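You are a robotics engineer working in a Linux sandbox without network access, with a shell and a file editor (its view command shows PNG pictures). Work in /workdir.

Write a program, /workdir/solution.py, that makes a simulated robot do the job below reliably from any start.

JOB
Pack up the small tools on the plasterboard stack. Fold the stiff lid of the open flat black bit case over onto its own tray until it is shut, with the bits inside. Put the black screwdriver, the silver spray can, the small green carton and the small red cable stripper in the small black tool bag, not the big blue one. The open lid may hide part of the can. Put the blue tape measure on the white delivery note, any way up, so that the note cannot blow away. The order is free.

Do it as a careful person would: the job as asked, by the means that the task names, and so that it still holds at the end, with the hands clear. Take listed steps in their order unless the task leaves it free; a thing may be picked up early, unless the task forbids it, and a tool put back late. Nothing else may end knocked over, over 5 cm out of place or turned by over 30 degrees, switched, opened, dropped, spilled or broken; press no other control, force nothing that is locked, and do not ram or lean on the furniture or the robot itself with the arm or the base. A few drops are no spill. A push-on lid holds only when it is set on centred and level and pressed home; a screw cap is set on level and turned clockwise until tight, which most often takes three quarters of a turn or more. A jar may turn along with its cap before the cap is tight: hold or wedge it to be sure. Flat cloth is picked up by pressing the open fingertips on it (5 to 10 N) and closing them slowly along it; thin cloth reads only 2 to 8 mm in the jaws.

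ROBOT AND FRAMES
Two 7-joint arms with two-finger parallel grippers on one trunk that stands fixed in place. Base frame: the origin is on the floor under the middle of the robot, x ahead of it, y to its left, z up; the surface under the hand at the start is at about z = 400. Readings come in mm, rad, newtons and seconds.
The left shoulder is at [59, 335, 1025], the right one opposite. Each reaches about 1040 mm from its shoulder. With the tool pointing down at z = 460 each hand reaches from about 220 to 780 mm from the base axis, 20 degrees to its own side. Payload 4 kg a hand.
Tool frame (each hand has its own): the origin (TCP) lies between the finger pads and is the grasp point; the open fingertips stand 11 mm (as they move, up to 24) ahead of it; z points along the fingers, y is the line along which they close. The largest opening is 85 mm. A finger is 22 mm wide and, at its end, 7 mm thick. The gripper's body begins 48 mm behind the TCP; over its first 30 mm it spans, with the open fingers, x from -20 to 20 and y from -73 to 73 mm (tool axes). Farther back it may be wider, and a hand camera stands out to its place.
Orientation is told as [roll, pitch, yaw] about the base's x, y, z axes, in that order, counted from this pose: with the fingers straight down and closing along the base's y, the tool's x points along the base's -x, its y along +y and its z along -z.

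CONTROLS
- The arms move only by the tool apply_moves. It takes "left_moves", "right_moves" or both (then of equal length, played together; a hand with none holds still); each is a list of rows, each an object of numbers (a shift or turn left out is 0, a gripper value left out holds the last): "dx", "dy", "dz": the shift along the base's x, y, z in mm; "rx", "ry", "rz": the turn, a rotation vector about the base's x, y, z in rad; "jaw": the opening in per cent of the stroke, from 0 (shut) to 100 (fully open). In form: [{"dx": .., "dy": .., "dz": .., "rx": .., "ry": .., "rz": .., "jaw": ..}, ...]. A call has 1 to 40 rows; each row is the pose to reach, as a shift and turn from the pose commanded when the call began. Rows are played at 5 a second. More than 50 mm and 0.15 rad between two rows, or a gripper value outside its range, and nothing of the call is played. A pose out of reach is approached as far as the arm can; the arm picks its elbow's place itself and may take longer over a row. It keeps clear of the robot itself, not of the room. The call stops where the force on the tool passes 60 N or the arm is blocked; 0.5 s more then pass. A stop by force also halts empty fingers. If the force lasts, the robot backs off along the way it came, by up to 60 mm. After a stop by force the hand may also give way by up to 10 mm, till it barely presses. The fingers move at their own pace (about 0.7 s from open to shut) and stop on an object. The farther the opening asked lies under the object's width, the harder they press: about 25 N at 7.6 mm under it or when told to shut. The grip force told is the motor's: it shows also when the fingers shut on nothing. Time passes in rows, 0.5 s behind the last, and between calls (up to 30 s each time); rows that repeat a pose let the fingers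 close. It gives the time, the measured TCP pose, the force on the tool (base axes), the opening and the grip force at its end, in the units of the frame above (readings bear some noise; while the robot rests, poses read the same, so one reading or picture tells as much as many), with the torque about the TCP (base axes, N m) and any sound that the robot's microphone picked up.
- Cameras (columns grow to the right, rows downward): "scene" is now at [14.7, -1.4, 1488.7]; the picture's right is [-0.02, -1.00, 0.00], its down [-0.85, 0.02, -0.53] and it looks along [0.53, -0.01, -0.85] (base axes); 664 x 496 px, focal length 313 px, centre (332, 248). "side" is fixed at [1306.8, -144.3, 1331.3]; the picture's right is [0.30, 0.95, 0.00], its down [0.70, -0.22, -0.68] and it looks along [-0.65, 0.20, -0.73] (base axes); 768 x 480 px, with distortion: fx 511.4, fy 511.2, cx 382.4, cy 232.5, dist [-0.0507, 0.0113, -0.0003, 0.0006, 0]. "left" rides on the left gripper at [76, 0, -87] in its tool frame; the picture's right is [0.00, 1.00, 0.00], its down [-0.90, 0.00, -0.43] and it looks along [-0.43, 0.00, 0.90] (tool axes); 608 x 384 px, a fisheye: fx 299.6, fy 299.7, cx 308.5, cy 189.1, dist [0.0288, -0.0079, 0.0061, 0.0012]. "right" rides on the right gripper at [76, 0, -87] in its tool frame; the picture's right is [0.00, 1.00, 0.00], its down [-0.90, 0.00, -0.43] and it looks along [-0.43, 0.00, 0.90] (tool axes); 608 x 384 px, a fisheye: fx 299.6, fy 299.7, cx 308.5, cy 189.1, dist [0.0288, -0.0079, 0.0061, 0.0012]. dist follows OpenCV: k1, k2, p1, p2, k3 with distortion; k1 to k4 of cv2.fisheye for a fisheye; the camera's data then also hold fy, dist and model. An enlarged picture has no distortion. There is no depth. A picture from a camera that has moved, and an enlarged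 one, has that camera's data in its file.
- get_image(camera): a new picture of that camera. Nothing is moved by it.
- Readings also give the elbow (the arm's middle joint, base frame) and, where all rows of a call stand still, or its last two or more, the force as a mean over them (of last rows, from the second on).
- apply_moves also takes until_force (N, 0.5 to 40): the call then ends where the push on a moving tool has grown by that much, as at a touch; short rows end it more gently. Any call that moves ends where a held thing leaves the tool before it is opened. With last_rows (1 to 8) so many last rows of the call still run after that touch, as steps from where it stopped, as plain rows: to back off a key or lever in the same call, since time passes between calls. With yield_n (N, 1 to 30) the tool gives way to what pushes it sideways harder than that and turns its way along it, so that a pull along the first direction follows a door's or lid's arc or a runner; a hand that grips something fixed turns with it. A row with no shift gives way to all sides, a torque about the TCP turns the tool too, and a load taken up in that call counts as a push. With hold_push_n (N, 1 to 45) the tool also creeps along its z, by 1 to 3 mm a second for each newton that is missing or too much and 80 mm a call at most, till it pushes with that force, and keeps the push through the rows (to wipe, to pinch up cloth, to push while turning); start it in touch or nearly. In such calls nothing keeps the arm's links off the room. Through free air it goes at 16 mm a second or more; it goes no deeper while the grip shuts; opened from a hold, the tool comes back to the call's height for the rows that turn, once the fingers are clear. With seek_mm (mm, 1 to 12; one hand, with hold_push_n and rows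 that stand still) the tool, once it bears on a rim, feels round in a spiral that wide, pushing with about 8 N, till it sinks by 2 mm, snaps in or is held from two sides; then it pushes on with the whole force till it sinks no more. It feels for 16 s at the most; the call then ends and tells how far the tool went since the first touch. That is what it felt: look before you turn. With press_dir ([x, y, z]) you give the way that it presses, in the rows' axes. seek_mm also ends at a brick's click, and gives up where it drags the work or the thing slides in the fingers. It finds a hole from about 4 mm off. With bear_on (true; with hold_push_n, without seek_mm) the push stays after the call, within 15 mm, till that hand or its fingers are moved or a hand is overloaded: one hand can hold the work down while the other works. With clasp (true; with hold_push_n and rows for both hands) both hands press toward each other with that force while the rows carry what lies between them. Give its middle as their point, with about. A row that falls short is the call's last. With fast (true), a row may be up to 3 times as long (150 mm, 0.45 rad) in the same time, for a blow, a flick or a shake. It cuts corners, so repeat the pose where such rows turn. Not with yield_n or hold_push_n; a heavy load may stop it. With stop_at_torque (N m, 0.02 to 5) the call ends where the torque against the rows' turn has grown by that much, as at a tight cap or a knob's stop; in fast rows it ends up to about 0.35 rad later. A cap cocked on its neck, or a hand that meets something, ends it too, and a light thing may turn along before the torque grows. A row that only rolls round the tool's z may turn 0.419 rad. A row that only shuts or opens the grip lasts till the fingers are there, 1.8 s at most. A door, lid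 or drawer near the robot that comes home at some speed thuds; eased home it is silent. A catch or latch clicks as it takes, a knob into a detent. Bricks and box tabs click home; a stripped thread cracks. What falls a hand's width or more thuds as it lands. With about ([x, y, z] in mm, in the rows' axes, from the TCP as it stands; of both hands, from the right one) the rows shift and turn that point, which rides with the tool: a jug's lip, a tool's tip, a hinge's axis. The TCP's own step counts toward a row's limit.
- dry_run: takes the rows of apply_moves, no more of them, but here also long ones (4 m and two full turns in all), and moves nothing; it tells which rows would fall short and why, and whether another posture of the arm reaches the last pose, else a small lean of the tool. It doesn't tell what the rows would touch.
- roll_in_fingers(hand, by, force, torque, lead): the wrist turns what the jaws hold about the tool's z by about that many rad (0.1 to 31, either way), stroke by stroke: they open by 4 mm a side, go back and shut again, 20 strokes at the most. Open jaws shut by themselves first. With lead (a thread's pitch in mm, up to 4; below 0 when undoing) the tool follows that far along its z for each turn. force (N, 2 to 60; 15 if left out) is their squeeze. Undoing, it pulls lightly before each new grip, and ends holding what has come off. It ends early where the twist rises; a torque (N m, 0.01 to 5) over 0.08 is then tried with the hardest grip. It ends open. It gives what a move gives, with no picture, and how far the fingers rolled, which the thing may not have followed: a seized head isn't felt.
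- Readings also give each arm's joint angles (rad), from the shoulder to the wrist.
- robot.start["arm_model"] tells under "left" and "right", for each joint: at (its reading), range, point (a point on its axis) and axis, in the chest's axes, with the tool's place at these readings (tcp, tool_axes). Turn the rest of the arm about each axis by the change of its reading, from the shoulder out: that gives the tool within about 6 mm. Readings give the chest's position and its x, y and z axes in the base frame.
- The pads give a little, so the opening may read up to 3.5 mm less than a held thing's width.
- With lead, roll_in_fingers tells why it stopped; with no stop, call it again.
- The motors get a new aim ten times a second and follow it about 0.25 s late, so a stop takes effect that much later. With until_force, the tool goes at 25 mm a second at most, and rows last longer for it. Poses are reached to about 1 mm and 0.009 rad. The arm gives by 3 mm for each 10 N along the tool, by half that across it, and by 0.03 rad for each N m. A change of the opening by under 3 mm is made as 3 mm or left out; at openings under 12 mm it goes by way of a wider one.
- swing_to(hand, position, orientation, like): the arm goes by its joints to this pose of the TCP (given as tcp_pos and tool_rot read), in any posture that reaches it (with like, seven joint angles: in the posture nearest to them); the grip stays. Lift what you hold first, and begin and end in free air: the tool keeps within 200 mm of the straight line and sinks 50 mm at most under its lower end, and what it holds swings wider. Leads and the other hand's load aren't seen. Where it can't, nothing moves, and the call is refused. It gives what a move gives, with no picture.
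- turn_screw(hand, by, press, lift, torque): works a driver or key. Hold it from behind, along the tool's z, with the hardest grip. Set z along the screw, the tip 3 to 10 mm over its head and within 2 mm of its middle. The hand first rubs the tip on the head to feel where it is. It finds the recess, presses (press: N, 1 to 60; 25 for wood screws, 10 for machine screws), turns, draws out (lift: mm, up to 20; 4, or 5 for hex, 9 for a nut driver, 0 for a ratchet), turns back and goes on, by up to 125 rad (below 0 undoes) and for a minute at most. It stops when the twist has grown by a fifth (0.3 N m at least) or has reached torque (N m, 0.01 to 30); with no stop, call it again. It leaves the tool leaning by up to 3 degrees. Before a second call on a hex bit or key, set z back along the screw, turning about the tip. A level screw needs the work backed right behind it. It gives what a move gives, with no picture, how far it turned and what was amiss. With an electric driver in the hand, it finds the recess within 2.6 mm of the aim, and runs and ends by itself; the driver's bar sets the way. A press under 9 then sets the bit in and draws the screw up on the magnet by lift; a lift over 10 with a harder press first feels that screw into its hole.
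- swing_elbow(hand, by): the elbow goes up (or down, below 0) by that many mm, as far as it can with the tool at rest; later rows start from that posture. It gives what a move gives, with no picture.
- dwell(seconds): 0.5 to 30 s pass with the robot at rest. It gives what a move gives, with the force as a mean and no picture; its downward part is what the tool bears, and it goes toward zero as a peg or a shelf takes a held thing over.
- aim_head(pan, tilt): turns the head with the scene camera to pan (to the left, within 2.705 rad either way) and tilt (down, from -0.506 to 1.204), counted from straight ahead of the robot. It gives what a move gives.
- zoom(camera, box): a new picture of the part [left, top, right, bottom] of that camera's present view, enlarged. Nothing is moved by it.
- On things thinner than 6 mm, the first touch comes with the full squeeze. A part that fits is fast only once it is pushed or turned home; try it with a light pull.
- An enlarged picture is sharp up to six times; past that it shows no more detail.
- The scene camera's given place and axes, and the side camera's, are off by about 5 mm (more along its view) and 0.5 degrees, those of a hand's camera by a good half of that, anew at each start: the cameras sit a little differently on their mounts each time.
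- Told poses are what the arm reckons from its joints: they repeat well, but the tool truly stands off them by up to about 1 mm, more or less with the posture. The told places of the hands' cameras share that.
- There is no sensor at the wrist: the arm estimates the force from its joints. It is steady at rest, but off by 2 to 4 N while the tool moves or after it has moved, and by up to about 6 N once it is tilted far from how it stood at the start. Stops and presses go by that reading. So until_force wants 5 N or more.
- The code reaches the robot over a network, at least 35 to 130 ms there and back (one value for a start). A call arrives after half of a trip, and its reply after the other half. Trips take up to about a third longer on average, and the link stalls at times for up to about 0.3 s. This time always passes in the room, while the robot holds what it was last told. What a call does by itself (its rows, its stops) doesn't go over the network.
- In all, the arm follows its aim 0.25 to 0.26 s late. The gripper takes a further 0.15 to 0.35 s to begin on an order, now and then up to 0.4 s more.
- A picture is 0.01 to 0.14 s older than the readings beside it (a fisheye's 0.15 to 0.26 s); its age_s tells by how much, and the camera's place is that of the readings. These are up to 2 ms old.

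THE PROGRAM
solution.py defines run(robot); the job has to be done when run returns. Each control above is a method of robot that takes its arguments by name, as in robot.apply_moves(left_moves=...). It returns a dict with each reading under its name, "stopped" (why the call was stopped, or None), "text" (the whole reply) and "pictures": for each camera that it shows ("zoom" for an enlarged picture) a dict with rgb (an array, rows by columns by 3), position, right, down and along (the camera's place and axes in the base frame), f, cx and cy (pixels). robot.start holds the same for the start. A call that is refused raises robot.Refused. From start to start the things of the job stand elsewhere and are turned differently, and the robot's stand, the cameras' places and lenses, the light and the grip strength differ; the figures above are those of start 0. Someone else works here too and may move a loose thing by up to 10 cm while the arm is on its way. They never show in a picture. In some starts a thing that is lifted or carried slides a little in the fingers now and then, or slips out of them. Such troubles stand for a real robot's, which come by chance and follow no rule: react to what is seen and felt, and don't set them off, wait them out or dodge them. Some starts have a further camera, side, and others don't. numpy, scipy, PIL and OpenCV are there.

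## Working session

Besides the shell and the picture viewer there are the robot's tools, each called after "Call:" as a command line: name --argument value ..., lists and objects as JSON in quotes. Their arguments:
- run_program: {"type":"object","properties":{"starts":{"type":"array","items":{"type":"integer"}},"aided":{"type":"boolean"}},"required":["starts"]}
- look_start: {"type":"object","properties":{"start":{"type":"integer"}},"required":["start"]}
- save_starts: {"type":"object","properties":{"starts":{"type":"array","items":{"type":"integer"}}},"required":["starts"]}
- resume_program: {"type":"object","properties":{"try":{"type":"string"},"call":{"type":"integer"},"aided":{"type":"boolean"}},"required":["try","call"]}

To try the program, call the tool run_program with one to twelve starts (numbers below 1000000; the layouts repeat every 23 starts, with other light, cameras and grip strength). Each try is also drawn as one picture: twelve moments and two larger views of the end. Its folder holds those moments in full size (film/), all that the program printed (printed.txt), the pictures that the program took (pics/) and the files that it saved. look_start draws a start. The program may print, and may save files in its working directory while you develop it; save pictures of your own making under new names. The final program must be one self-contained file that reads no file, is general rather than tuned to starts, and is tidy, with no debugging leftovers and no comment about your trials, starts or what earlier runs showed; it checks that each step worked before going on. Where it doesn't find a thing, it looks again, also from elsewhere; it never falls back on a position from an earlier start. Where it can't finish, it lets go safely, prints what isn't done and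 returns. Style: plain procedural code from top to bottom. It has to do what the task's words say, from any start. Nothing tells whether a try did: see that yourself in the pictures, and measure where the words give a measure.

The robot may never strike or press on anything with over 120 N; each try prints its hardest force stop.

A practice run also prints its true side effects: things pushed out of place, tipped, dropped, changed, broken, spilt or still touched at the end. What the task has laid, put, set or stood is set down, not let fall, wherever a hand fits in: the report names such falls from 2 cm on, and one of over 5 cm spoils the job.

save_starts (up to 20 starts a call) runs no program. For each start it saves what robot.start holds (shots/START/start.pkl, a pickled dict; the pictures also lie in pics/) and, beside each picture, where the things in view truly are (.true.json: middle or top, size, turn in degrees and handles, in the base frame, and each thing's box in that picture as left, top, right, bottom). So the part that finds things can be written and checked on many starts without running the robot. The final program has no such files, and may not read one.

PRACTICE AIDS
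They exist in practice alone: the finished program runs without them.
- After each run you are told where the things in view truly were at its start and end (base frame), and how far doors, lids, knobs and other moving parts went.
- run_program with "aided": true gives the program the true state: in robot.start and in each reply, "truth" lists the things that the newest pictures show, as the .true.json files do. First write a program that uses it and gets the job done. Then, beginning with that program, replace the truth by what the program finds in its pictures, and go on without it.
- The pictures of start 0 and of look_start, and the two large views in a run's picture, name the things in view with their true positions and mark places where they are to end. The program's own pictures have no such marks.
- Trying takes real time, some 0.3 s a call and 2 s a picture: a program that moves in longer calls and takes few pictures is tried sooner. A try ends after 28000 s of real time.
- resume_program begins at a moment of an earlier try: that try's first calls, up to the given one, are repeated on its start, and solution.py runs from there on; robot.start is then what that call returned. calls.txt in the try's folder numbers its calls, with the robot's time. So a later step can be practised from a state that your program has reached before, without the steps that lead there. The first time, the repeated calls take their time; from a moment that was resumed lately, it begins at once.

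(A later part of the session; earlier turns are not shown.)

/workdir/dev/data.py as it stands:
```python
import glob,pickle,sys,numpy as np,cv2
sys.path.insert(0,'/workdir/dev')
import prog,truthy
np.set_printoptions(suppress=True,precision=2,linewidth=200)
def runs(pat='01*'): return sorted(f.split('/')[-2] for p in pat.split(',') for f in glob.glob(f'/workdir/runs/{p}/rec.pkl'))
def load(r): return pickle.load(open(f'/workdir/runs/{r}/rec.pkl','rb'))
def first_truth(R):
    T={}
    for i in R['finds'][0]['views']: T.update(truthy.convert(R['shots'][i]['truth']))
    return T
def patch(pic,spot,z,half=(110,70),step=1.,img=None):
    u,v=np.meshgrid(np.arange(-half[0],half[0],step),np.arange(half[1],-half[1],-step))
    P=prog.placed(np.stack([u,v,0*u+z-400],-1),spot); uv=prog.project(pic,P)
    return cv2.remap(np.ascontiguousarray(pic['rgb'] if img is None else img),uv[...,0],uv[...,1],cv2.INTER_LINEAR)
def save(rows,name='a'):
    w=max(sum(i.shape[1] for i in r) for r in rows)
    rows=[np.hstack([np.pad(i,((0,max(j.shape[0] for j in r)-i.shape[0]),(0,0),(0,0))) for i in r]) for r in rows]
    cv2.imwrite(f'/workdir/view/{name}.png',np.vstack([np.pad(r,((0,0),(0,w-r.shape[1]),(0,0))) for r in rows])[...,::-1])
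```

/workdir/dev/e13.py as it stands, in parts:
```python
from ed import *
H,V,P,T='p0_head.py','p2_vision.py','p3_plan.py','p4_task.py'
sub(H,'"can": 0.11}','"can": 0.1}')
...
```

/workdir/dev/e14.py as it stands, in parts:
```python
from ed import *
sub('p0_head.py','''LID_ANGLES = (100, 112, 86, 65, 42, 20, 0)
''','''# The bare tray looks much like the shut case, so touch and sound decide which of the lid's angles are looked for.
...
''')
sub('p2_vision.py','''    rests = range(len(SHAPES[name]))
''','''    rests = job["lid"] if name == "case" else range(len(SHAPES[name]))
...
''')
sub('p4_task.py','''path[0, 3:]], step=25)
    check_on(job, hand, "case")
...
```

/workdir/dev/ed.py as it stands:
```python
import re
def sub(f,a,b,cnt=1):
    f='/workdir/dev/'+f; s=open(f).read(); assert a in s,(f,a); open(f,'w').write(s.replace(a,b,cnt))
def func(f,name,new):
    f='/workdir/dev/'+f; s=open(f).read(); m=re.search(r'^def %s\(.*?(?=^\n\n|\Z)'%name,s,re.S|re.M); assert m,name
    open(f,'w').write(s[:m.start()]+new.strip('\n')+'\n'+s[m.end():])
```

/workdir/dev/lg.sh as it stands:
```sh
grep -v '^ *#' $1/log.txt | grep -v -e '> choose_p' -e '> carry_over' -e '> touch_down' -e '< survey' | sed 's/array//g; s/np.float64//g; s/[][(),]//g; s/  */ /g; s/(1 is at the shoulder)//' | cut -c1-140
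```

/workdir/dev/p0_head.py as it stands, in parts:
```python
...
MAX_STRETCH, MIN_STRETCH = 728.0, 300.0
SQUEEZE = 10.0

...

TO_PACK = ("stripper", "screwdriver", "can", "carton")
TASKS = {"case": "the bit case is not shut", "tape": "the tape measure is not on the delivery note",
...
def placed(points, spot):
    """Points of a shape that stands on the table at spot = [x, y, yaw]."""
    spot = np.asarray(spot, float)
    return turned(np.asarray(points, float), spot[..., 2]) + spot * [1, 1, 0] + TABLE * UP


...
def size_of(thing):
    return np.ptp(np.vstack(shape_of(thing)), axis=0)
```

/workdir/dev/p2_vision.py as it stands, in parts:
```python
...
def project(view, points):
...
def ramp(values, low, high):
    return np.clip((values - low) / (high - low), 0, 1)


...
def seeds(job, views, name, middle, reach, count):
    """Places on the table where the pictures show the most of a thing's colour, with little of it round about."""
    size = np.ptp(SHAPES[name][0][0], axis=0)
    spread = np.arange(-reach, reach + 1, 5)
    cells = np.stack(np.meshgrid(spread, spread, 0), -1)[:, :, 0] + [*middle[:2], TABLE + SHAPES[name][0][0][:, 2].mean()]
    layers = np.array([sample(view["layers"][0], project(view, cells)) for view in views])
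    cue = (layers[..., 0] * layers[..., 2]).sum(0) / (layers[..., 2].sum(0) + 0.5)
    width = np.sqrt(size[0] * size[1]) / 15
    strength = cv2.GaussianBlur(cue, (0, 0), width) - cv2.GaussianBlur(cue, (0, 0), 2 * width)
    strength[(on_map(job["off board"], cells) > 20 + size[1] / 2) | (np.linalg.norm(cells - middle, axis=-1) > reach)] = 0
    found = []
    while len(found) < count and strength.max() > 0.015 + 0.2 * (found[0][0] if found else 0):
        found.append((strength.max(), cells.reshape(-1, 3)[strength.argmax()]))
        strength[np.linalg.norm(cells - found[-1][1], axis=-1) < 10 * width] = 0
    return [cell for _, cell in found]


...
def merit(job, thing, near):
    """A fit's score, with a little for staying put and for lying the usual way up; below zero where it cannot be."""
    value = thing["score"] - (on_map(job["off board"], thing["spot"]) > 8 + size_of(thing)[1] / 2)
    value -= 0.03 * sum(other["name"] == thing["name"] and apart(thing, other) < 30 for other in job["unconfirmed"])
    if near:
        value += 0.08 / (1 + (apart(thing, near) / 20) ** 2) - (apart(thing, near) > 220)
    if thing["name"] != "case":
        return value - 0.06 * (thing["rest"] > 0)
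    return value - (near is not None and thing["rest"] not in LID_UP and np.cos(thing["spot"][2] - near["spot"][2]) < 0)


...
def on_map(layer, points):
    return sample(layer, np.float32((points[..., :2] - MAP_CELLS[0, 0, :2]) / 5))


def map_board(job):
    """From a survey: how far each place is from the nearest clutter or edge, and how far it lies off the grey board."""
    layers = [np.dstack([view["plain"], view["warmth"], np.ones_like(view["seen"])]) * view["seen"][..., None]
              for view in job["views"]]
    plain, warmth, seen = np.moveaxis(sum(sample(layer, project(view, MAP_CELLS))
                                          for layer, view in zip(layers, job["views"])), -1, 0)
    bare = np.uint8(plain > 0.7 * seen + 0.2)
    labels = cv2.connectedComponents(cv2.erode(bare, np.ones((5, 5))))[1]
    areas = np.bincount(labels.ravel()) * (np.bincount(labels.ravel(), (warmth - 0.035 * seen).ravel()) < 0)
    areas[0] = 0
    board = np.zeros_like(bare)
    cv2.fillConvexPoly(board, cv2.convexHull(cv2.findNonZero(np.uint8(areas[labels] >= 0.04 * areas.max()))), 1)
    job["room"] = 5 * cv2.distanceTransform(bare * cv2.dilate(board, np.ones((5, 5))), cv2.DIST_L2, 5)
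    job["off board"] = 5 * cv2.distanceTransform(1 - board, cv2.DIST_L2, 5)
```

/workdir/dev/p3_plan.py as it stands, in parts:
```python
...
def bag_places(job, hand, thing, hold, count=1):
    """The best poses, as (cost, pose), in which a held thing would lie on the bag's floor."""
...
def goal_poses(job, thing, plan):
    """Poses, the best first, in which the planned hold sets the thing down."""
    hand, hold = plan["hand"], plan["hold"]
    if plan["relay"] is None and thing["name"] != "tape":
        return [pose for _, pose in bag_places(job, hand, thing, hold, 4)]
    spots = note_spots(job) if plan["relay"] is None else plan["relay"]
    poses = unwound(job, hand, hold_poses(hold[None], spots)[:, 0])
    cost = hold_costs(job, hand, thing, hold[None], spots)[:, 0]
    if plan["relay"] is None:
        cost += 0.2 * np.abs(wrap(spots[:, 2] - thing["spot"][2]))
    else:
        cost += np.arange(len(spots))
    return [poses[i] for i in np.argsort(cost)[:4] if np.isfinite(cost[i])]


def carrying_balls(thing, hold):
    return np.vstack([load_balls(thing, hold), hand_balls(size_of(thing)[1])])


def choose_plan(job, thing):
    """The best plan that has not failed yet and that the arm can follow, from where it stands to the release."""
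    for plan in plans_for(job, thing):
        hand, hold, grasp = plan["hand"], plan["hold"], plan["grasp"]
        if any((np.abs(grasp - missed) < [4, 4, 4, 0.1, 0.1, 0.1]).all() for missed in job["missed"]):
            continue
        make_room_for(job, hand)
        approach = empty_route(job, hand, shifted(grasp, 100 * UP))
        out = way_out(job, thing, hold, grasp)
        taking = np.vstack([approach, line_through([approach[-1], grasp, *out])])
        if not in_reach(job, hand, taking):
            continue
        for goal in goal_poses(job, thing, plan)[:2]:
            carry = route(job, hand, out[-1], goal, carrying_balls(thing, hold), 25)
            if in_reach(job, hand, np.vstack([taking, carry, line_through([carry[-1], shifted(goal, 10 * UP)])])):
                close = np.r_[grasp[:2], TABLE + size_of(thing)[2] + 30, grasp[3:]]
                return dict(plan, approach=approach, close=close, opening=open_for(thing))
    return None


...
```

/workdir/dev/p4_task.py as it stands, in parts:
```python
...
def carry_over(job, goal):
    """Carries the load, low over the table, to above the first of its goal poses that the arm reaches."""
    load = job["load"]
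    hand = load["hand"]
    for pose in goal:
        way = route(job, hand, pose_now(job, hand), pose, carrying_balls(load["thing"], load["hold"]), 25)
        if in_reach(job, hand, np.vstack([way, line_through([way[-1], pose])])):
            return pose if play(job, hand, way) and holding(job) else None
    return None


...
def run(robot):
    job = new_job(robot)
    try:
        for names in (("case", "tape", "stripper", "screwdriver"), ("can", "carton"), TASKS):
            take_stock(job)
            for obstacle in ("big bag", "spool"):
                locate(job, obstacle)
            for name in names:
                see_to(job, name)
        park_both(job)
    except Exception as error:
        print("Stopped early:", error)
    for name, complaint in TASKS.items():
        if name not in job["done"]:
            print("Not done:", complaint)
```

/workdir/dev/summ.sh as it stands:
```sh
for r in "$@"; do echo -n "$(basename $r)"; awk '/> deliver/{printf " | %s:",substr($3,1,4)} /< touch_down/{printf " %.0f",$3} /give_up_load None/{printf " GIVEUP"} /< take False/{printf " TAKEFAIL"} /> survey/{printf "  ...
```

View /workdir/view/a.png

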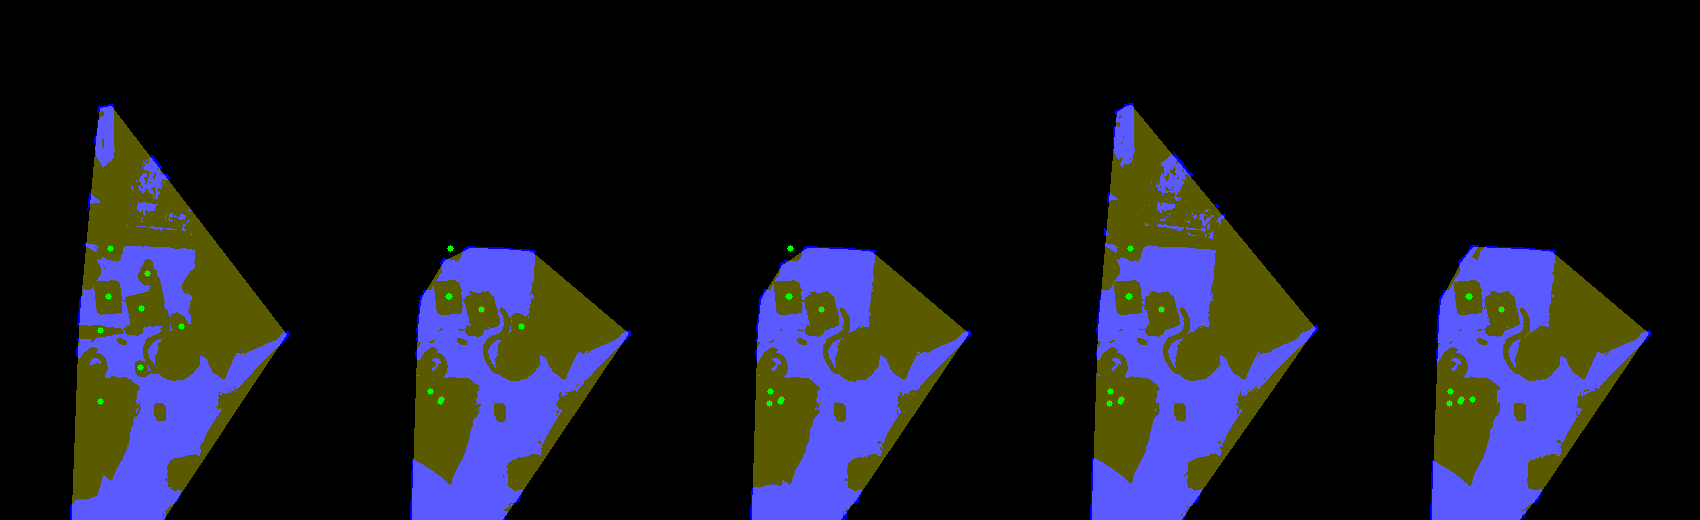

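```bash
cd /workdir/dev; cat > e15.py <<'E'
from ed import *
sub('p2_vision.py','''    board = np.zeros_like(bare)
    cv2.fillConvexPoly(board, cv2.convexHull(cv2.findNonZero(np.uint8(areas[labels] >= 0.04 * areas.max()))), 1)
''','''    large = np.uint8(areas[labels] >= 0.04 * areas.max())
    groups = cv2.connectedComponents(cv2.dilate(large, np.ones((35, 35))))[1]
    board = np.zeros_like(bare)
    cv2.fillConvexPoly(board, cv2.convexHull(cv2.findNonZero(large * (groups == groups[labels == areas.argmax()][0]))), 1)
''')
sub('p2_vision.py','''    value = thing["score"] - (on_map(job["off board"], thing["spot"]) > 8 + size_of(thing)[1] / 2)
''','''    off_board = on_map(job["off board"], thing["spot"]) - size_of(thing)[1] / 2
    value = thing["score"] - 0.12 * ramp(off_board, 0, 60) - (off_board > 70)
''')
sub('p2_vision.py','> 20 + size[1] / 2)','> 60 + size[1] / 2)')
sub('p0_head.py','SQUEEZE = 10.0','SQUEEZE, CARRY_MARGIN = 10.0, 45.0')
sub('p3_plan.py','carrying_balls(thing, hold), 25)','carrying_balls(thing, hold), CARRY_MARGIN)')
sub('p4_task.py','carrying_balls(load["thing"], load["hold"]), 25)','carrying_balls(load["thing"], load["hold"]), CARRY_MARGIN)')
sub('p4_task.py','("case", "tape", "stripper", "screwdriver")','("case", "tape", "screwdriver", "stripper")')
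sub('p0_head.py','TO_PACK = ("stripper", "screwdriver",','TO_PACK = ("screwdriver", "stripper",')
sub('p3_plan.py','bag_places(job, hand, thing, hold, 4)','bag_places(job, hand, thing, hold, 6)')
E
python3 e15.py; python3 build.py; rm -f /tmp/m_*; python3 k9.py '014*,015*,019*,020*' 020_start54 020_start52 | cut -c1-80 | sed -n '1,8p;$p'
```

```text
(42.393653869628906, '020_start48', 43, 'carton', 101)
(42.393653869628906, '020_start48', 0, 'carton', 101)
(39.010948181152344, '020_start48', 20, 'carton', 102)
(37.027706146240234, '020_start54', 0, 'carton', 83)
(32.3726921081543, '020_start48', 50, 'carton', 103)
(25.770198822021484, '020_start56', 20, 'carton', 101)
(24.48830223083496, '020_start52', 33, 'can', 69)
(11.122093200683594, '020_start56', 0, 'carton', 98)
784 [ 69.  80.  91. 110. 113.]
```

View /workdir/view/a.png

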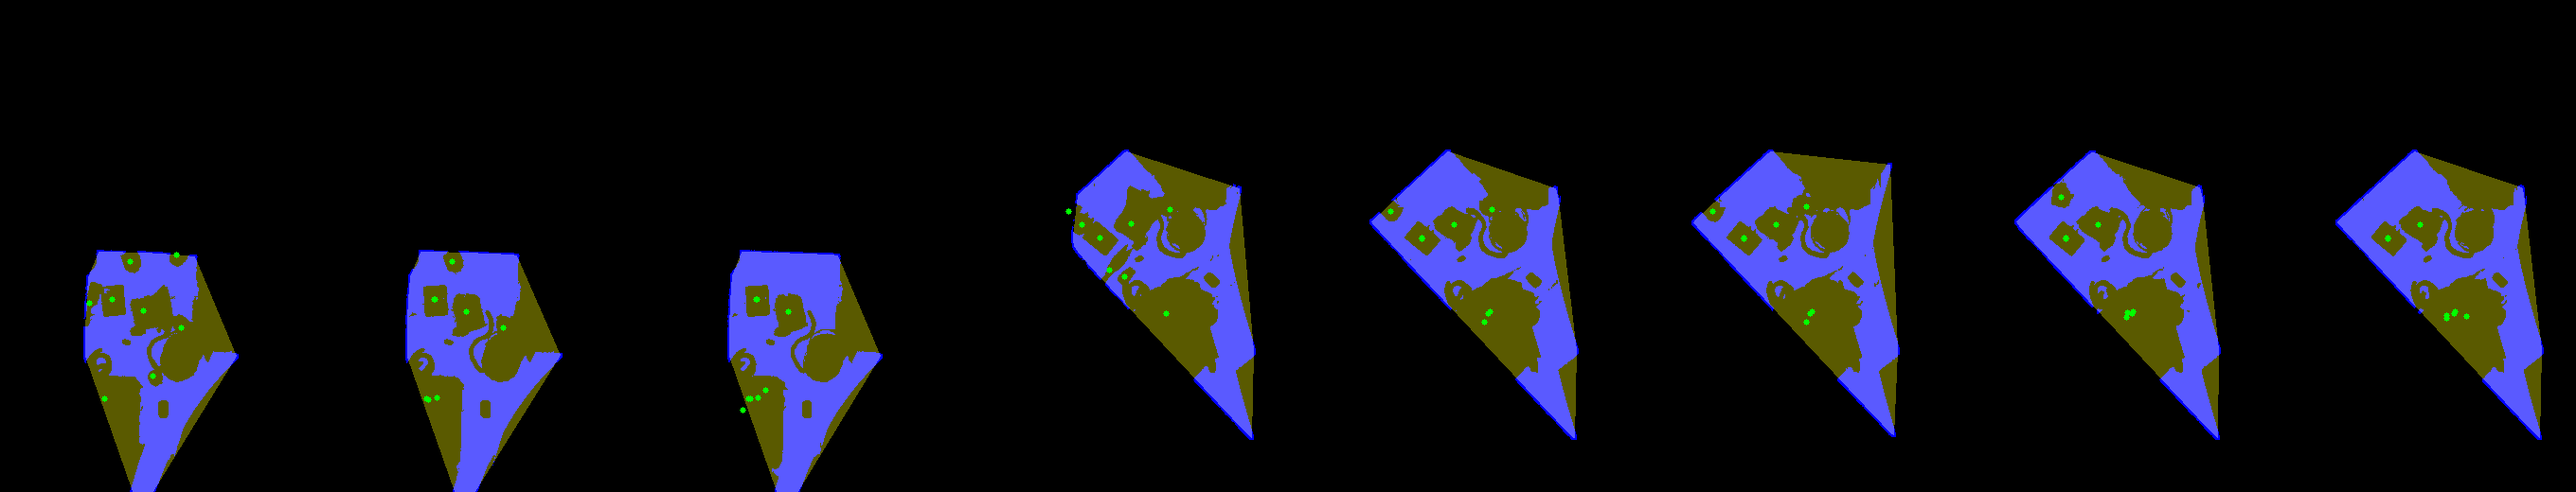

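```bash
cd /workdir/dev; time python3 ev.py survey carton,stripper,tape,screwdriver,can '015*,019*,020*'; python3 ev.py near carton '020_start48'; python3 ev.py absent0 carton,stripper,tape,screwdriver,can '019*,020*' | grep false
```

```text
carton      26/27 mean [ 0.4 -0.9  1. ] sd [2.7 2.1 1.8] score [0.31 0.35 0.48] cpu 0.8
     carton 020_start48 0 [-11.  -9.   8.   0.] 0.32
stripper    26/27 mean [-0.   0.1  0.1] sd [2.1 2.4 1.6] score [0.44 0.49 0.53] cpu 0.5
     stripper 020_start52 0 [10.  4.  1.  0.] 0.54
tape        23/27 mean [-0.3 -0.9 -0.6] sd [2.8 2.4 3. ] score [0.4  0.45 0.56] cpu 1.0
     tape 020_start47 0 None None
     tape 020_start48 0 [-9.  4. -3.  0.] 0.39
     tape 020_start52 0 [-1.  8. -3.  0.] 0.49
     tape 020_start56 0 [-2. -2. -9.  0.] 0.41
screwdriver 26/27 mean [ 0.9 -0.5 -0.4] sd [2.7 2.9 0.8] score [0.24 0.29 0.34] cpu 1.5
     screwdriver 020_start52 0 [  5. -11.  -1.   0.] 0.26
can         19/27 mean [-3.7 -0.3 -1.4] sd [2.4 3.3 3.2] score [0.14 0.16 0.18] cpu 2.1
     can 015_start38 0 [-15.  -5. 179.   0.] 0.14
     can 019_start35 0 [-8.  8. -5.  0.] 0.16
     can 019_start37 0 [-7. -2. -8.  0.] 0.18
     can 019_start45 0 [ -5. -11.   2.   0.] 0.14
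     can 020_start44 0 [ -14.   -5. -180.    0.] 0.17
     can 020_start48 0 [  -9.  -12. -178.    0.] 0.14
carton      4/5 mean [ 0.1 -3.6 -1. ] sd [4.7 0.6 0.4] score [0.32 0.35 0.42] cpu 0.3
     carton 020_start48 20 [-10.  -9.   6.   0.] 0.32
carton false scores [] 21
stripper false scores [] 21
tape false scores [] 21
screwdriver false scores [] 21
can false scores [] 21
real	1m33.313s
user	2m55.635s
sys	0m2.701s
```

Call:
run_program --starts '[48,57,58,59,60,61,62,63,64,65,66,67]' --aided true

```text
start 48: the program ran to its end; ended at 406 s after 214 calls; force stops 0; side effects: none; picture: runs/021_start48/film.png
truly, at the start (base frame, mm): bit case lid middle [581.0, 229.0, 468.0], turned to 100.0 degrees (shut 0.0, open 110.0); flat screwdriver middle [300.0, 350.0, 415.0], turned 0.0 degrees; small tool bag top [302.0, 707.0, 421.0], turned 6.0 degrees; silicone spray can middle [709.0, 334.0, 426.0], turned -36.0 degrees; cable stripper middle [504.0, 537.0, 413.0], turned -100.0 degrees; panel pins box middle [352.0, -57.0, 420.0], turned -163.0 degrees; tape measure middle [536.0, 68.0, 433.0], turned -78.0 degrees; delivery note middle [340.0, 180.0, 400.0], its own corners [[281.0, 111.0, 400.0], [385.0, 101.0, 400.0], [399.0, 249.0, 400.0], [295.0, 259.0, 400.0]], 100% lying open; small tool bag middle [302.0, 707.0, 497.0], turned 6.0 degrees; water pump pliers middle [308.0, 657.0, 429.0], turned 6.0 degrees; sheath scrap middle [408.0, 400.0, 403.0], turned 20.0 degrees; club hammer middle [299.0, 736.0, 441.0], turned 6.0 degrees; driver bit middle [495.0, 202.0, 407.0], turned -12.0 degrees
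truly, at the end (base frame, mm): bit case lid middle [504.0, 246.0, 419.0], turned to -0.0 degrees (shut 0.0, open 110.0); flat screwdriver middle [311.0, 700.0, 438.0], turned 3.0 degrees; silicone spray can middle [252.0, 726.0, 475.0], turned 70.0 degrees; cable stripper middle [335.0, 679.0, 452.0], turned -173.0 degrees; panel pins box middle [360.0, 709.0, 479.0], turned -11.0 degrees; tape measure middle [347.0, 181.0, 434.0], turned -65.0 degrees; delivery note middle [340.0, 180.0, 400.0], its own corners [[281.0, 112.0, 400.0], [385.0, 101.0, 400.0], [400.0, 249.0, 400.0], [295.0, 259.0, 400.0]], 100% lying open
truly, parts that move: bit case lid turns from 0 (shut) to 110 (open) degrees: 100 at the start, -0 to 101.4 on the way, -0 at the end; socket set box left catch turns from 0 (shut) to 70 (open) degrees: 0 at the start, 0 to 0 on the way, 0 at the end

start 57: the program ran to its end; ended at 569 s after 267 calls; force stops 0; side effects: none; picture: runs/021_start57/film.png
truly, at the start (base frame, mm): bit case lid middle [679.0, -214.0, 468.0], turned to 100.0 degrees (shut 0.0, open 110.0); flat screwdriver middle [566.0, 71.0, 415.0], turned -45.0 degrees; small tool bag top [819.0, 322.0, 421.0], turned -39.0 degrees; silicone spray can middle [843.0, -230.0, 426.0], turned -81.0 degrees; cable stripper middle [719.0, 90.0, 413.0], turned 27.0 degrees; panel pins box middle [374.0, -244.0, 420.0], turned -51.0 degrees; tape measure middle [493.0, -216.0, 433.0], turned 128.0 degrees; delivery note middle [474.0, -78.0, 400.0], its own corners [[383.0, -84.0, 400.0], [450.0, -165.0, 400.0], [564.0, -71.0, 400.0], [498.0, 10.0, 400.0]], 100% lying open; coiled wire offcut middle [660.0, 223.0, 402.0]; sheath scrap middle [677.0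, 30.0, 403.0], turned -25.0 degrees; blue wire offcut middle [648.0, 290.0, 409.0]
truly, at the end (base frame, mm): bit case lid middle [640.0, -146.0, 419.0], turned to -0.0 degrees (shut 0.0, open 110.0); flat screwdriver middle [826.0, 328.0, 458.0], turned -22.0 degrees; small tool bag top [819.0, 322.0, 421.0], turned -39.0 degrees; silicone spray can middle [843.0, -230.0, 426.0], turned -81.0 degrees; cable stripper middle [916.0, 292.0, 475.0], turned -25.0 degrees; panel pins box middle [847.0, 284.0, 468.0], turned -67.0 degrees; tape measure middle [477.0, -73.0, 434.0], turned 128.0 degrees; delivery note middle [474.0, -78.0, 400.0], its own corners [[383.0, -84.0, 400.0], [450.0, -165.0, 400.0], [564.0, -71.0, 400.0], [498.0, 10.0, 400.0]], 100% lying open
truly, parts that move: bit case lid turns from 0 (shut) to 110 (open) degrees: 100 at the start, -0 to 101.7 on the way, -0 at the end; socket set box left catch turns from 0 (shut) to 70 (open) degrees: 0 at the start, 0 to 0 on the way, 0 at the end
Not done: the spray can is not in the bag

start 58: the program ran to its end; ended at 476 s after 232 calls; force stops 0; side effects: none; picture: runs/021_start58/film.png
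truly, at the start (base frame, mm): bit case lid middle [644.0, -249.0, 468.0], turned to 100.0 degrees (shut 0.0, open 110.0); flat screwdriver middle [532.0, 94.0, 415.0], turned 150.0 degrees; small tool bag top [784.0, 287.0, 421.0], turned -39.0 degrees; silicone spray can middle [808.0, -265.0, 426.0], turned -81.0 degrees; cable stripper middle [507.0, -6.0, 413.0], turned -20.0 degrees; panel pins box middle [403.0, -256.0, 420.0], turned -86.0 degrees; tape measure middle [496.0, -306.0, 433.0], turned 31.0 degrees; delivery note middle [438.0, -113.0, 400.0], its own corners [[348.0, -119.0, 400.0], [415.0, -200.0, 400.0], [529.0, -107.0, 400.0], [462.0, -25.0, 400.0]], 100% lying open; driver bit middle [564.0, -207.0, 407.0], turned -57.0 degrees; driver bit middle [577.0, -191.0, 407.0], turned -62.0 degrees; driver bit middle [605.0, -187.0, 407.0], turned -52.0 degrees; bit case middle [603.0, -185.0, 405.0], turned -147.0 degrees; driver bit middle [621.0, -169.0, 407.0], turned -57.0 degrees; driver bit middle [635.0, -153.0, 407.0], turned -62.0 degrees
truly, at the end (base frame, mm): bit case lid middle [601.0, -188.0, 419.0], turned to -0.0 degrees (shut 0.0, open 110.0); flat screwdriver middle [761.0, 298.0, 437.0], turned 137.0 degrees; small tool bag top [784.0, 287.0, 421.0], turned -39.0 degrees; silicone spray can middle [723.0, 296.0, 462.0], turned 35.0 degrees; cable stripper middle [817.0, 279.0, 459.0], turned 140.0 degrees; panel pins box middle [846.0, 235.0, 478.0], turned -64.0 degrees; tape measure middle [443.0, -114.0, 434.0], turned 9.0 degrees; delivery note middle [438.0, -113.0, 400.0], its own corners [[348.0, -120.0, 400.0], [415.0, -201.0, 400.0], [529.0, -106.0, 400.0], [462.0, -25.0, 400.0]], 100% lying open
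truly, parts that move: bit case lid turns from 0 (shut) to 110 (open) degrees: 100 at the start, -0 to 102.3 on the way, -0 at the end

start 59: the program ran to its end; ended at 603 s after 298 calls; force stops 0; side effects: none; picture: runs/021_start59/film.png
truly, at the start (base frame, mm): bit case lid middle [679.0, -213.0, 468.0], turned to 100.0 degrees (shut 0.0, open 110.0); flat screwdriver middle [508.0, 94.0, 415.0], turned -144.0 degrees; small tool bag top [819.0, 322.0, 421.0], turned -39.0 degrees; silicone spray can middle [843.0, -230.0, 426.0], turned -81.0 degrees; cable stripper middle [740.0, 121.0, 413.0], turned -46.0 degrees; panel pins box middle [438.0, -316.0, 420.0], turned 54.0 degrees; tape measure middle [700.0, -370.0, 433.0], turned -136.0 degrees; delivery note middle [474.0, -78.0, 400.0], its own corners [[383.0, -84.0, 400.0], [450.0, -165.0, 400.0], [564.0, -71.0, 400.0], [498.0, 10.0, 400.0]], 100% lying open
truly, at the end (base frame, mm): bit case lid middle [638.0, -144.0, 419.0], turned to -0.0 degrees (shut 0.0, open 110.0); flat screwdriver middle [805.0, 307.0, 450.0], turned 164.0 degrees; silicone spray can middle [822.0, 400.0, 463.0], turned -121.0 degrees; cable stripper middle [776.0, 352.0, 437.0], turned -35.0 degrees; panel pins box middle [838.0, 322.0, 480.0], turned 169.0 degrees; tape measure middle [477.0, -75.0, 434.0], turned -51.0 degrees; delivery note middle [474.0, -78.0, 400.0], its own corners [[383.0, -84.0, 400.0], [450.0, -165.0, 400.0], [564.0, -71.0, 400.0], [498.0, 10.0, 400.0]], 100% lying open
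truly, parts that move: bit case lid turns from 0 (shut) to 110 (open) degrees: 100 at the start, -0 to 102 on the way, -0 at the end; socket set box left catch turns from 0 (shut) to 70 (open) degrees: 0 at the start, 0 to 0 on the way, 0 at the end

start 60: the program ran to its end; ended at 590 s after 285 calls; force stops 0; side effects: none; picture: runs/021_start60/film.png
truly, at the start (base frame, mm): bit case lid middle [644.0, -178.0, 468.0], turned to 100.0 degrees (shut 0.0, open 110.0); flat screwdriver middle [526.0, 146.0, 415.0], turned -22.0 degrees; small tool bag top [784.0, 357.0, 421.0], turned -39.0 degrees; silicone spray can middle [808.0, -195.0, 426.0], turned -81.0 degrees; cable stripper middle [707.0, 84.0, 413.0], turned -162.0 degrees; panel pins box middle [407.0, -319.0, 420.0], turned -142.0 degrees; tape measure middle [641.0, -248.0, 433.0], turned 172.0 degrees; delivery note middle [438.0, -42.0, 400.0], its own corners [[348.0, -49.0, 400.0], [415.0, -130.0, 400.0], [529.0, -36.0, 400.0], [462.0, 45.0, 400.0]], 100% lying open; driver bit middle [564.0, -136.0, 407.0], turned -57.0 degrees; driver bit middle [577.0, -120.0, 407.0], turned -62.0 degrees; driver bit middle [605.0, -116.0, 407.0], turned -52.0 degrees
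truly, at the end (base frame, mm): bit case lid middle [601.0, -111.0, 419.0], turned to -0.0 degrees (shut 0.0, open 110.0); flat screwdriver middle [805.0, 341.0, 458.0], turned -68.0 degrees; small tool bag top [784.0, 357.0, 421.0], turned -39.0 degrees; silicone spray can middle [729.0, 336.0, 456.0], turned 36.0 degrees; cable stripper middle [878.0, 376.0, 436.0], turned 132.0 degrees; panel pins box middle [860.0, 337.0, 475.0], turned -64.0 degrees; tape measure middle [440.0, -40.0, 434.0], turned 159.0 degrees; delivery note middle [439.0, -42.0, 400.0], its own corners [[348.0, -49.0, 400.0], [414.0, -130.0, 400.0], [529.0, -36.0, 400.0], [463.0, 45.0, 400.0]], 100% lying open
truly, parts that move: bit case lid turns from 0 (shut) to 110 (open) degrees: 100 at the start, -0 to 101.6 on the way, -0 at the end; socket set box left catch turns from 0 (shut) to 70 (open) degrees: 0 at the start, 0 to 0 on the way, 0 at the end

start 61: the program ran to its end; ended at 406 s after 220 calls; force stops 0; side effects: none; picture: runs/021_start61/film.png
truly, at the start (base frame, mm): bit case lid middle [581.0, 279.0, 468.0], turned to 100.0 degrees (shut 0.0, open 110.0); flat screwdriver middle [296.0, 373.0, 415.0], turned 5.0 degrees; small tool bag top [302.0, 757.0, 421.0], turned 6.0 degrees; silicone spray can middle [709.0, 384.0, 426.0], turned -36.0 degrees; cable stripper middle [570.0, 691.0, 413.0], turned -35.0 degrees; panel pins box middle [297.0, 114.0, 420.0], turned 172.0 degrees; tape measure middle [416.0, 107.0, 433.0], turned 2.0 degrees; delivery note middle [340.0, 230.0, 400.0], its own corners [[281.0, 161.0, 400.0], [385.0, 151.0, 400.0], [399.0, 299.0, 400.0], [295.0, 309.0, 400.0]], 100% lying open; sheath scrap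 middle [408.0, 450.0, 403.0], turned 20.0 degrees; small tool bag middle [302.0, 757.0, 497.0], turned 6.0 degrees; tape scrap middle [465.0, 393.0, 407.0], turned 0.0 degrees; coiled wire offcut middle [259.0, 574.0, 402.0]; yellow wire offcut middle [584.0, 464.0, 402.0]; driver bit middle [507.0, 340.0, 407.0], turned -17.0 degrees
truly, at the end (base frame, mm): bit case lid middle [504.0, 294.0, 419.0], turned to -0.0 degrees (shut 0.0, open 110.0); flat screwdriver middle [311.0, 750.0, 434.0], turned 3.0 degrees; silicone spray can middle [260.0, 767.0, 474.0], turned 82.0 degrees; cable stripper middle [346.0, 712.0, 447.0], turned -173.0 degrees; panel pins box middle [348.0, 820.0, 457.0], turned 6.0 degrees; tape measure middle [344.0, 235.0, 433.0], turned -5.0 degrees; delivery note middle [340.0, 230.0, 400.0], its own corners [[281.0, 161.0, 400.0], [385.0, 151.0, 400.0], [399.0, 298.0, 400.0], [295.0, 309.0, 400.0]], 100% lying open
truly, parts that move: bit case lid turns from 0 (shut) to 110 (open) degrees: 100 at the start, -0 to 101.2 on the way, -0 at the end; socket set box left catch turns from 0 (shut) to 70 (open) degrees: 0 at the start, 0 to 0 on the way, 0 at the end

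start 62: the program ran to its end; ended at 558 s after 278 calls; force stops 0; side effects: none; picture: runs/021_start62/film.png
truly, at the start (base frame, mm): bit case lid middle [679.0, -213.0, 468.0], turned to 100.0 degrees (shut 0.0, open 110.0); flat screwdriver middle [549.0, 80.0, 415.0], turned 137.0 degrees; small tool bag top [819.0, 322.0, 421.0], turned -39.0 degrees; silicone spray can middle [843.0, -230.0, 426.0], turned -81.0 degrees; cable stripper middle [707.0, 81.0, 413.0], turned 159.0 degrees; panel pins box middle [303.0, -107.0, 420.0], turned 149.0 degrees; tape measure middle [527.0, -434.0, 433.0], turned -107.0 degrees; delivery note middle [474.0, -78.0, 400.0], its own corners [[383.0, -84.0, 400.0], [450.0, -165.0, 400.0], [564.0, -71.0, 400.0], [498.0, 10.0, 400.0]], 100% lying open
truly, at the end (base frame, mm): bit case lid middle [639.0, -147.0, 419.0], turned to -0.0 degrees (shut 0.0, open 110.0); flat screwdriver middle [788.0, 309.0, 454.0], turned 161.0 degrees; small tool bag top [819.0, 322.0, 421.0], turned -39.0 degrees; silicone spray can middle [795.0, 373.0, 475.0], turned -125.0 degrees; cable stripper middle [772.0, 342.0, 454.0], turned 113.0 degrees; panel pins box middle [843.0, 261.0, 474.0], turned -51.0 degrees; tape measure middle [479.0, -72.0, 434.0], turned -82.0 degrees; delivery note middle [474.0, -78.0, 400.0], its own corners [[383.0, -84.0, 400.0], [450.0, -165.0, 400.0], [564.0, -71.0, 400.0], [498.0, 10.0, 400.0]], 100% lying open
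truly, parts that move: bit case lid turns from 0 (shut) to 110 (open) degrees: 100 at the start, -0 to 102.1 on the way, -0 at the end

start 63: the program ran to its end; ended at 462 s after 218 calls; force stops 0; side effects: none; picture: runs/021_start63/film.png
truly, at the start (base frame, mm): bit case lid middle [714.0, -178.0, 468.0], turned to 100.0 degrees (shut 0.0, open 110.0); flat screwdriver middle [601.0, 106.0, 415.0], turned -45.0 degrees; small tool bag top [854.0, 357.0, 421.0], turned -39.0 degrees; silicone spray can middle [879.0, -195.0, 426.0], turned -81.0 degrees; cable stripper middle [827.0, 86.0, 413.0], turned -24.0 degrees; panel pins box middle [406.0, -113.0, 420.0], turned -8.0 degrees; tape measure middle [528.0, -309.0, 433.0], turned 13.0 degrees; delivery note middle [509.0, -42.0, 400.0], its own corners [[419.0, -49.0, 400.0], [485.0, -130.0, 400.0], [600.0, -36.0, 400.0], [533.0, 45.0, 400.0]], 100% lying open
truly, at the end (base frame, mm): bit case lid middle [675.0, -111.0, 419.0], turned to -0.0 degrees (shut 0.0, open 110.0); flat screwdriver middle [877.0, 341.0, 450.0], turned -35.0 degrees; small tool bag top [854.0, 357.0, 421.0], turned -39.0 degrees; silicone spray can middle [855.0, 417.0, 476.0], turned 64.0 degrees; cable stripper middle [902.0, 412.0, 439.0], turned -35.0 degrees; panel pins box middle [880.0, 310.0, 458.0], turned -31.0 degrees; tape measure middle [513.0, -42.0, 434.0], turned 10.0 degrees; delivery note middle [507.0, -44.0, 400.0], its own corners [[417.0, -50.0, 400.0], [483.0, -132.0, 400.0], [598.0, -38.0, 400.0], [532.0, 43.0, 400.0]], 100% lying open
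truly, parts that move: bit case lid turns from 0 (shut) to 110 (open) degrees: 100 at the start, -0 to 101.1 on the way, -0 at the end

start 64: the program ran to its end; ended at 449 s after 249 calls; force stops 0; side effects: none; picture: runs/021_start64/film.png
truly, at the start (base frame, mm): bit case lid middle [631.0, 279.0, 468.0], turned to 100.0 degrees (shut 0.0, open 110.0); flat screwdriver middle [306.0, 436.0, 415.0], turned -165.0 degrees; small tool bag top [352.0, 757.0, 421.0], turned 6.0 degrees; silicone spray can middle [759.0, 384.0, 426.0], turned -36.0 degrees; cable stripper middle [602.0, 649.0, 413.0], turned 103.0 degrees; panel pins box middle [444.0, 30.0, 420.0], turned -10.0 degrees; tape measure middle [546.0, 78.0, 433.0], turned -164.0 degrees; delivery note middle [390.0, 230.0, 400.0], its own corners [[331.0, 161.0, 400.0], [435.0, 151.0, 400.0], [449.0, 299.0, 400.0], [345.0, 309.0, 400.0]], 100% lying open
truly, at the end (base frame, mm): bit case lid middle [554.0, 294.0, 419.0], turned to -0.0 degrees (shut 0.0, open 110.0); flat screwdriver middle [332.0, 745.0, 437.0], turned -166.0 degrees; small tool bag top [352.0, 757.0, 421.0], turned 6.0 degrees; silicone spray can middle [300.0, 814.0, 462.0], turned 96.0 degrees; cable stripper middle [301.0, 700.0, 436.0], turned -177.0 degrees; panel pins box middle [437.0, 719.0, 455.0], turned -177.0 degrees; tape measure middle [394.0, 232.0, 434.0], turned 176.0 degrees; delivery note middle [390.0, 230.0, 400.0], its own corners [[331.0, 162.0, 400.0], [435.0, 151.0, 400.0], [450.0, 298.0, 400.0], [345.0, 309.0, 400.0]], 100% lying open
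truly, parts that move: bit case lid turns from 0 (shut) to 110 (open) degrees: 100 at the start, -0 to 101.2 on the way, -0 at the end

start 65: the program ran to its end; ended at 457 s after 229 calls; force stops 0; side effects: none; picture: runs/021_start65/film.png
truly, at the start (base frame, mm): bit case lid middle [679.0, -143.0, 468.0], turned to 100.0 degrees (shut 0.0, open 110.0); flat screwdriver middle [566.0, 142.0, 415.0], turned -45.0 degrees; small tool bag top [819.0, 393.0, 421.0], turned -39.0 degrees; silicone spray can middle [843.0, -159.0, 426.0], turned -81.0 degrees; cable stripper middle [781.0, 122.0, 413.0], turned -25.0 degrees; panel pins box middle [426.0, -138.0, 420.0], turned 42.0 degrees; tape measure middle [677.0, -255.0, 433.0], turned 0.0 degrees; delivery note middle [474.0, -7.0, 400.0], its own corners [[383.0, -13.0, 400.0], [450.0, -94.0, 400.0], [564.0, 0.0, 400.0], [498.0, 81.0, 400.0]], 100% lying open
truly, at the end (base frame, mm): bit case lid middle [643.0, -75.0, 419.0], turned to -0.0 degrees (shut 0.0, open 110.0); flat screwdriver middle [831.0, 383.0, 448.0], turned -33.0 degrees; small tool bag top [819.0, 393.0, 421.0], turned -39.0 degrees; silicone spray can middle [802.0, 450.0, 476.0], turned -102.0 degrees; cable stripper middle [887.0, 421.0, 436.0], turned -51.0 degrees; panel pins box middle [896.0, 372.0, 479.0], turned 150.0 degrees; tape measure middle [476.0, -5.0, 433.0], turned 9.0 degrees; delivery note middle [474.0, -7.0, 400.0], its own corners [[383.0, -13.0, 400.0], [450.0, -94.0, 400.0], [564.0, 0.0, 400.0], [498.0, 81.0, 400.0]], 100% lying open
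truly, parts that move: bit case lid turns from 0 (shut) to 110 (open) degrees: 100 at the start, -0 to 101 on the way, -0 at the end

start 66: the program ran to its end; ended at 1078 s after 560 calls; force stops 0; side effects: none; picture: runs/021_start66/film.png
truly, at the start (base frame, mm): bit case lid middle [679.0, -143.0, 468.0], turned to 100.0 degrees (shut 0.0, open 110.0); flat screwdriver middle [564.0, 169.0, 415.0], turned -55.0 degrees; small tool bag top [819.0, 393.0, 421.0], turned -39.0 degrees; silicone spray can middle [843.0, -159.0, 426.0], turned -81.0 degrees; cable stripper middle [696.0, 180.0, 413.0], turned -91.0 degrees; panel pins box middle [483.0, -344.0, 420.0], turned 65.0 degrees; tape measure middle [576.0, -368.0, 433.0], turned -142.0 degrees; delivery note middle [474.0, -7.0, 400.0], its own corners [[383.0, -13.0, 400.0], [450.0, -94.0, 400.0], [564.0, 0.0, 400.0], [498.0, 81.0, 400.0]], 100% lying open; frame sealant cartridge middle [717.0, -521.0, 570.0], turned -5.0 degrees; decorators caulk cartridge middle [813.0, -605.0, 570.0], turned 35.0 degrees; rubber mallet middle [871.0, -393.0, 449.0], turned -131.0 degrees; large tool bag middle [890.0, -462.0, 527.0], turned -131.0 degrees
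truly, at the end (base frame, mm): bit case lid middle [640.0, -72.0, 419.0], turned to -0.0 degrees (shut 0.0, open 110.0); flat screwdriver middle [822.0, 393.0, 453.0], turned 115.0 degrees; small tool bag top [819.0, 393.0, 421.0], turned -39.0 degrees; silicone spray can middle [843.0, -159.0, 426.0], turned -81.0 degrees; cable stripper middle [865.0, 435.0, 436.0], turned -38.0 degrees; panel pins box middle [870.0, 399.0, 475.0], turned 163.0 degrees; tape measure middle [474.0, -7.0, 434.0], turned -141.0 degrees; delivery note middle [474.0, -7.0, 400.0], its own corners [[383.0, -13.0, 400.0], [450.0, -94.0, 400.0], [564.0, -1.0, 400.0], [498.0, 81.0, 400.0]], 100% lying open
truly, parts that move: bit case lid turns from 0 (shut) to 110 (open) degrees: 100 at the start, -0 to 102 on the way, -0 at the end
Not done: the spray can is not in the bag

start 67: the program ran to its end; ended at 461 s after 225 calls; force stops 0; side effects: none; picture: runs/021_start67/film.png
truly, at the start (base frame, mm): bit case lid middle [679.0, -72.0, 468.0], turned to 100.0 degrees (shut 0.0, open 110.0); flat screwdriver middle [542.0, 213.0, 415.0], turned 142.0 degrees; small tool bag top [819.0, 463.0, 421.0], turned -39.0 degrees; silicone spray can middle [843.0, -89.0, 426.0], turned -81.0 degrees; cable stripper middle [772.0, 202.0, 413.0], turned -56.0 degrees; panel pins box middle [556.0, -133.0, 420.0], turned 101.0 degrees; tape measure middle [394.0, -115.0, 433.0], turned 102.0 degrees; delivery note middle [474.0, 64.0, 400.0], its own corners [[383.0, 57.0, 400.0], [450.0, -24.0, 400.0], [564.0, 70.0, 400.0], [498.0, 151.0, 400.0]], 100% lying open
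truly, at the end (base frame, mm): bit case lid middle [642.0, -2.0, 419.0], turned to -0.0 degrees (shut 0.0, open 110.0); flat screwdriver middle [845.0, 459.0, 460.0], turned -19.0 degrees; small tool bag top [819.0, 463.0, 421.0], turned -39.0 degrees; silicone spray can middle [855.0, 505.0, 469.0], turned -107.0 degrees; cable stripper middle [824.0, 557.0, 437.0], turned -29.0 degrees; panel pins box middle [884.0, 425.0, 481.0], turned 163.0 degrees; tape measure middle [479.0, 64.0, 434.0], turned 99.0 degrees; delivery note middle [472.0, 61.0, 400.0], its own corners [[382.0, 54.0, 400.0], [449.0, -27.0, 400.0], [563.0, 68.0, 400.0], [496.0, 149.0, 400.0]], 100% lying open
truly, parts that move: bit case lid turns from 0 (shut) to 110 (open) degrees: 100 at the start, -0 to 101.3 on the way, -0 at the end
```

```bash
cd /workdir; bash dev/summ.sh runs/021*; for s in 57 66; do echo == $s; grep -e 'find can' -e 'deliver can' -e '< take ' runs/021_start$s/log.txt | sed 's/array//g; s/np.float64//g; s/[][(),]//g; s/  */ /g' | cut -c1-120 | head -24; done
```

```text
021_start48 S case:True | tape: 1 | scre: 13 | stri: 28 28 28 27 30 33 20 S | can: 27 | cart: 42 40 S case:True | tape:
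021_start57 S S S case:True | tape: 1 | scre: 27 23 | stri: 42 41 40 S | can: S S | cart: 33 S case:True | tape: | can: S S
021_start58 S case:True | tape: 1 | scre: 32 24 35 22 | stri: 40 29 35 36 28 S | can: 0 28 | cart: 53 36 S case:True | tape:
021_start59 S case:True | tape: 6 | scre: 30 23 | stri: 37 36 S | can: GIVEUP S 0 28 | cart: 1 GIVEUP S 58 58 59 S case:True | tape:
021_start60 S case:True | tape: 0 | scre: 28 24 28 | stri: 42 40 32 49 35 58 31 S | can: 0 55 46 56 53 46 | cart: 1 41 50 41 S case:True | tape:
021_start61 S case:True | tape: 1 | scre: 14 | stri: 27 30 16 S | can: 28 | cart: 41 41 71 29 S case:True | tape:
021_start62 S case:True | tape: GIVEUP S 8 | scre: 32 21 | stri: 32 34 42 36 S | can: S -0 38 | cart: 52 49 78 49 S case:True | tape:
021_start63 S case:True | tape: 1 | scre: 26 | stri: 58 S | can: GIVEUP S 32 | cart: 73 56 87 55 S case:True | tape:
021_start64 S case:True | tape: 1 | scre: 25 13 | stri: 30 33 32 34 25 30 24 S | can: 27 | cart: 40 42 26 S case:True | tape:
021_start65 S case:True | tape: 0 | scre: 28 | stri: 43 34 48 49 34 S | can: 0 33 | cart: 49 53 71 48 S case:True | tape:
021_start66 S case:True | tape: 0 | scre: TAKEFAIL 30 26 | stri: 41 39 34 49 34 S | can: TAKEFAIL TAKEFAIL TAKEFAIL TAKEFAIL TAKEFAIL TAKEFAIL TAKEFAIL TAKEFAIL | cart: 1 46 50 48 S case:True | tape: | can: TAKEFAIL TAKEFAIL TAKEFAIL TAKEFAIL TAKEFAIL TAKEFAIL TAKEFAIL TAKEFAIL
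021_start67 S case:True | tape: 1 | scre: 27 24 | stri: 33 51 46 33 S | can: -1 41 40 | cart: 45 69 45 S case:True | tape:
== 57
 find can 0 1 2 3 4 5 None true 843. -230. -2.98 0 4.5s
 < take True cpu 0.7
 < take True cpu 1.9
 < take True cpu 6.4
 find can 36 37 38 39 40 41 None true 843. -230. -2.98 0 3.5s
 > deliver can
 find can 36 37 38 39 40 41 None true 843. -230. -2.98 0 3.5s
 find can 42 43 44 45 46 47 None true 843. -230. -2.98 0 4.6s
 find can 48 49 50 51 52 53 None true 843. -230. -2.98 0 4.2s
 < take True cpu 10.1
 find can 56 57 58 59 60 61 None true 843. -230. -2.98 0 3.5s
 > deliver can
 find can 56 57 58 59 60 61 None true 843. -230. -2.98 0 3.9s
 find can 62 63 64 65 66 67 None true 843. -230. -2.98 0 3.6s
 find can 68 69 70 71 72 73 None true 843. -230. -2.98 0 3.6s
== 66
 find can 0 1 2 3 4 5 585.6 279.49 3.95 0 0.15 true 843. -159. -2.98 0 4.3s
 < take True cpu 0.7
 < take False cpu 4.7
 < take True cpu 1.9
 < take True cpu 4.1
 find can 24 25 26 27 28 29 598.72 290.11 3.98 0 0.1 true 843. -159. -2.98 0 2.9s
 > deliver can
 find can 30 622.38 341.74 0.84 0 0.15 true 843. -159. -2.98 0 0.6s
 find can 31 615.2 339.82 0.85 0 0.12 true 843. -159. -2.98 0 0.3s
 find can 32 617.58 335.71 0.82 0 0.12 true 843. -159. -2.98 0 0.4s
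 < take False cpu 21.5
 find can 33 617.97 336.65 0.83 0 0.11 true 843. -159. -2.98 0 0.4s
 find can 34 613.24 331.48 0.82 0 0.12 true 843. -159. -2.98 0 0.3s
 find can 35 604.68 322.37 0.81 0 0.09 true 843. -159. -2.98 0 0.6s
 find can 36 614.96 333.3 0.82 0 0.12 true 843. -159. -2.98 0 0.4s
 < take False cpu 28.1
 find can 37 612.9 331.12 0.84 0 0.13 true 843. -159. -2.98 0 0.4s
 find can 38 608.62 324.88 0.82 0 0.09 true 843. -159. -2.98 0 0.6s
 < take False cpu 8.7
 find can 39 610.62 334.25 0.84 0 0.13 true 843. -159. -2.98 0 0.5s
 find can 40 604.2 327.88 0.83 0 0.11 true 843. -159. -2.98 0 0.4s
 find can 41 610.99 336.61 0.89 0 0.13 true 843. -159. -2.98 0 0.3s
 < take False cpu 16.2
 find can 42 616.8 334.69 0.81 0 0.11 true 843. -159. -2.98 0 0.4s
```

```bash
cd /workdir/dev; cat > k10.py <<'E'
"crops round the true can in the second survey: k10.py patterns"
from data import *
rows=[]
for r in runs(sys.argv[1]):
    R=load(r); f=[f for f in R['finds'] if f['name']=='can' and len(f['views'])>4 and f['truth']]
    f=f[min(1,len(f)-1)]; row=[]
    for i in f['views']:
        p=R['shots'][i]['picture']; c=prog.project(p,prog.placed([0,0,26],f['truth']['spot']))
        im=cv2.getRectSubPix(np.ascontiguousarray(p['rgb']),(110,110),(float(c[0]),float(c[1]))) if 0<c[0]<608 and 0<c[1]<384 else np.zeros((110,110,3),np.uint8)
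        row.append(cv2.resize(im,(220,220),interpolation=cv2.INTER_CUBIC))
    row=[row[k] for k in (1,2,4,5)]
    cv2.putText(row[0],r[-7:]+' %.2f'%(f['found']['score'] if f['found'] else 0),(4,14),0,.5,(255,255,0),1); rows.append(row)
save([sum(rows[i:i+2],[]) for i in range(0,len(rows),2)])
E
python3 k10.py '021*'; grep -e 'find big' -e 'find spool' ../runs/021_start57/log.txt | head -5 | sed 's/array//g; s/np.float64//g; s/[][(),]//g; s/  */ /g'
```

```text
 find big bag 0 1 2 3 4 5 None true 898.2 -534.6 0.84 0 1.3s
 find spool 0 1 2 3 4 5 918.19 -128.61 -0.26 0 0.29 true 907.39 -129.43 -0.79 0 0.8s
 find big bag 0 1 2 3 4 5 None true 898.2 -534.6 0.84 0 1.5s
 find big bag 6 7 8 9 10 11 None true 898.2 -534.6 0.84 0 1.1s
 find big bag 12 13 14 15 16 17 None true 898.2 -534.6 0.84 0 1.0s
```

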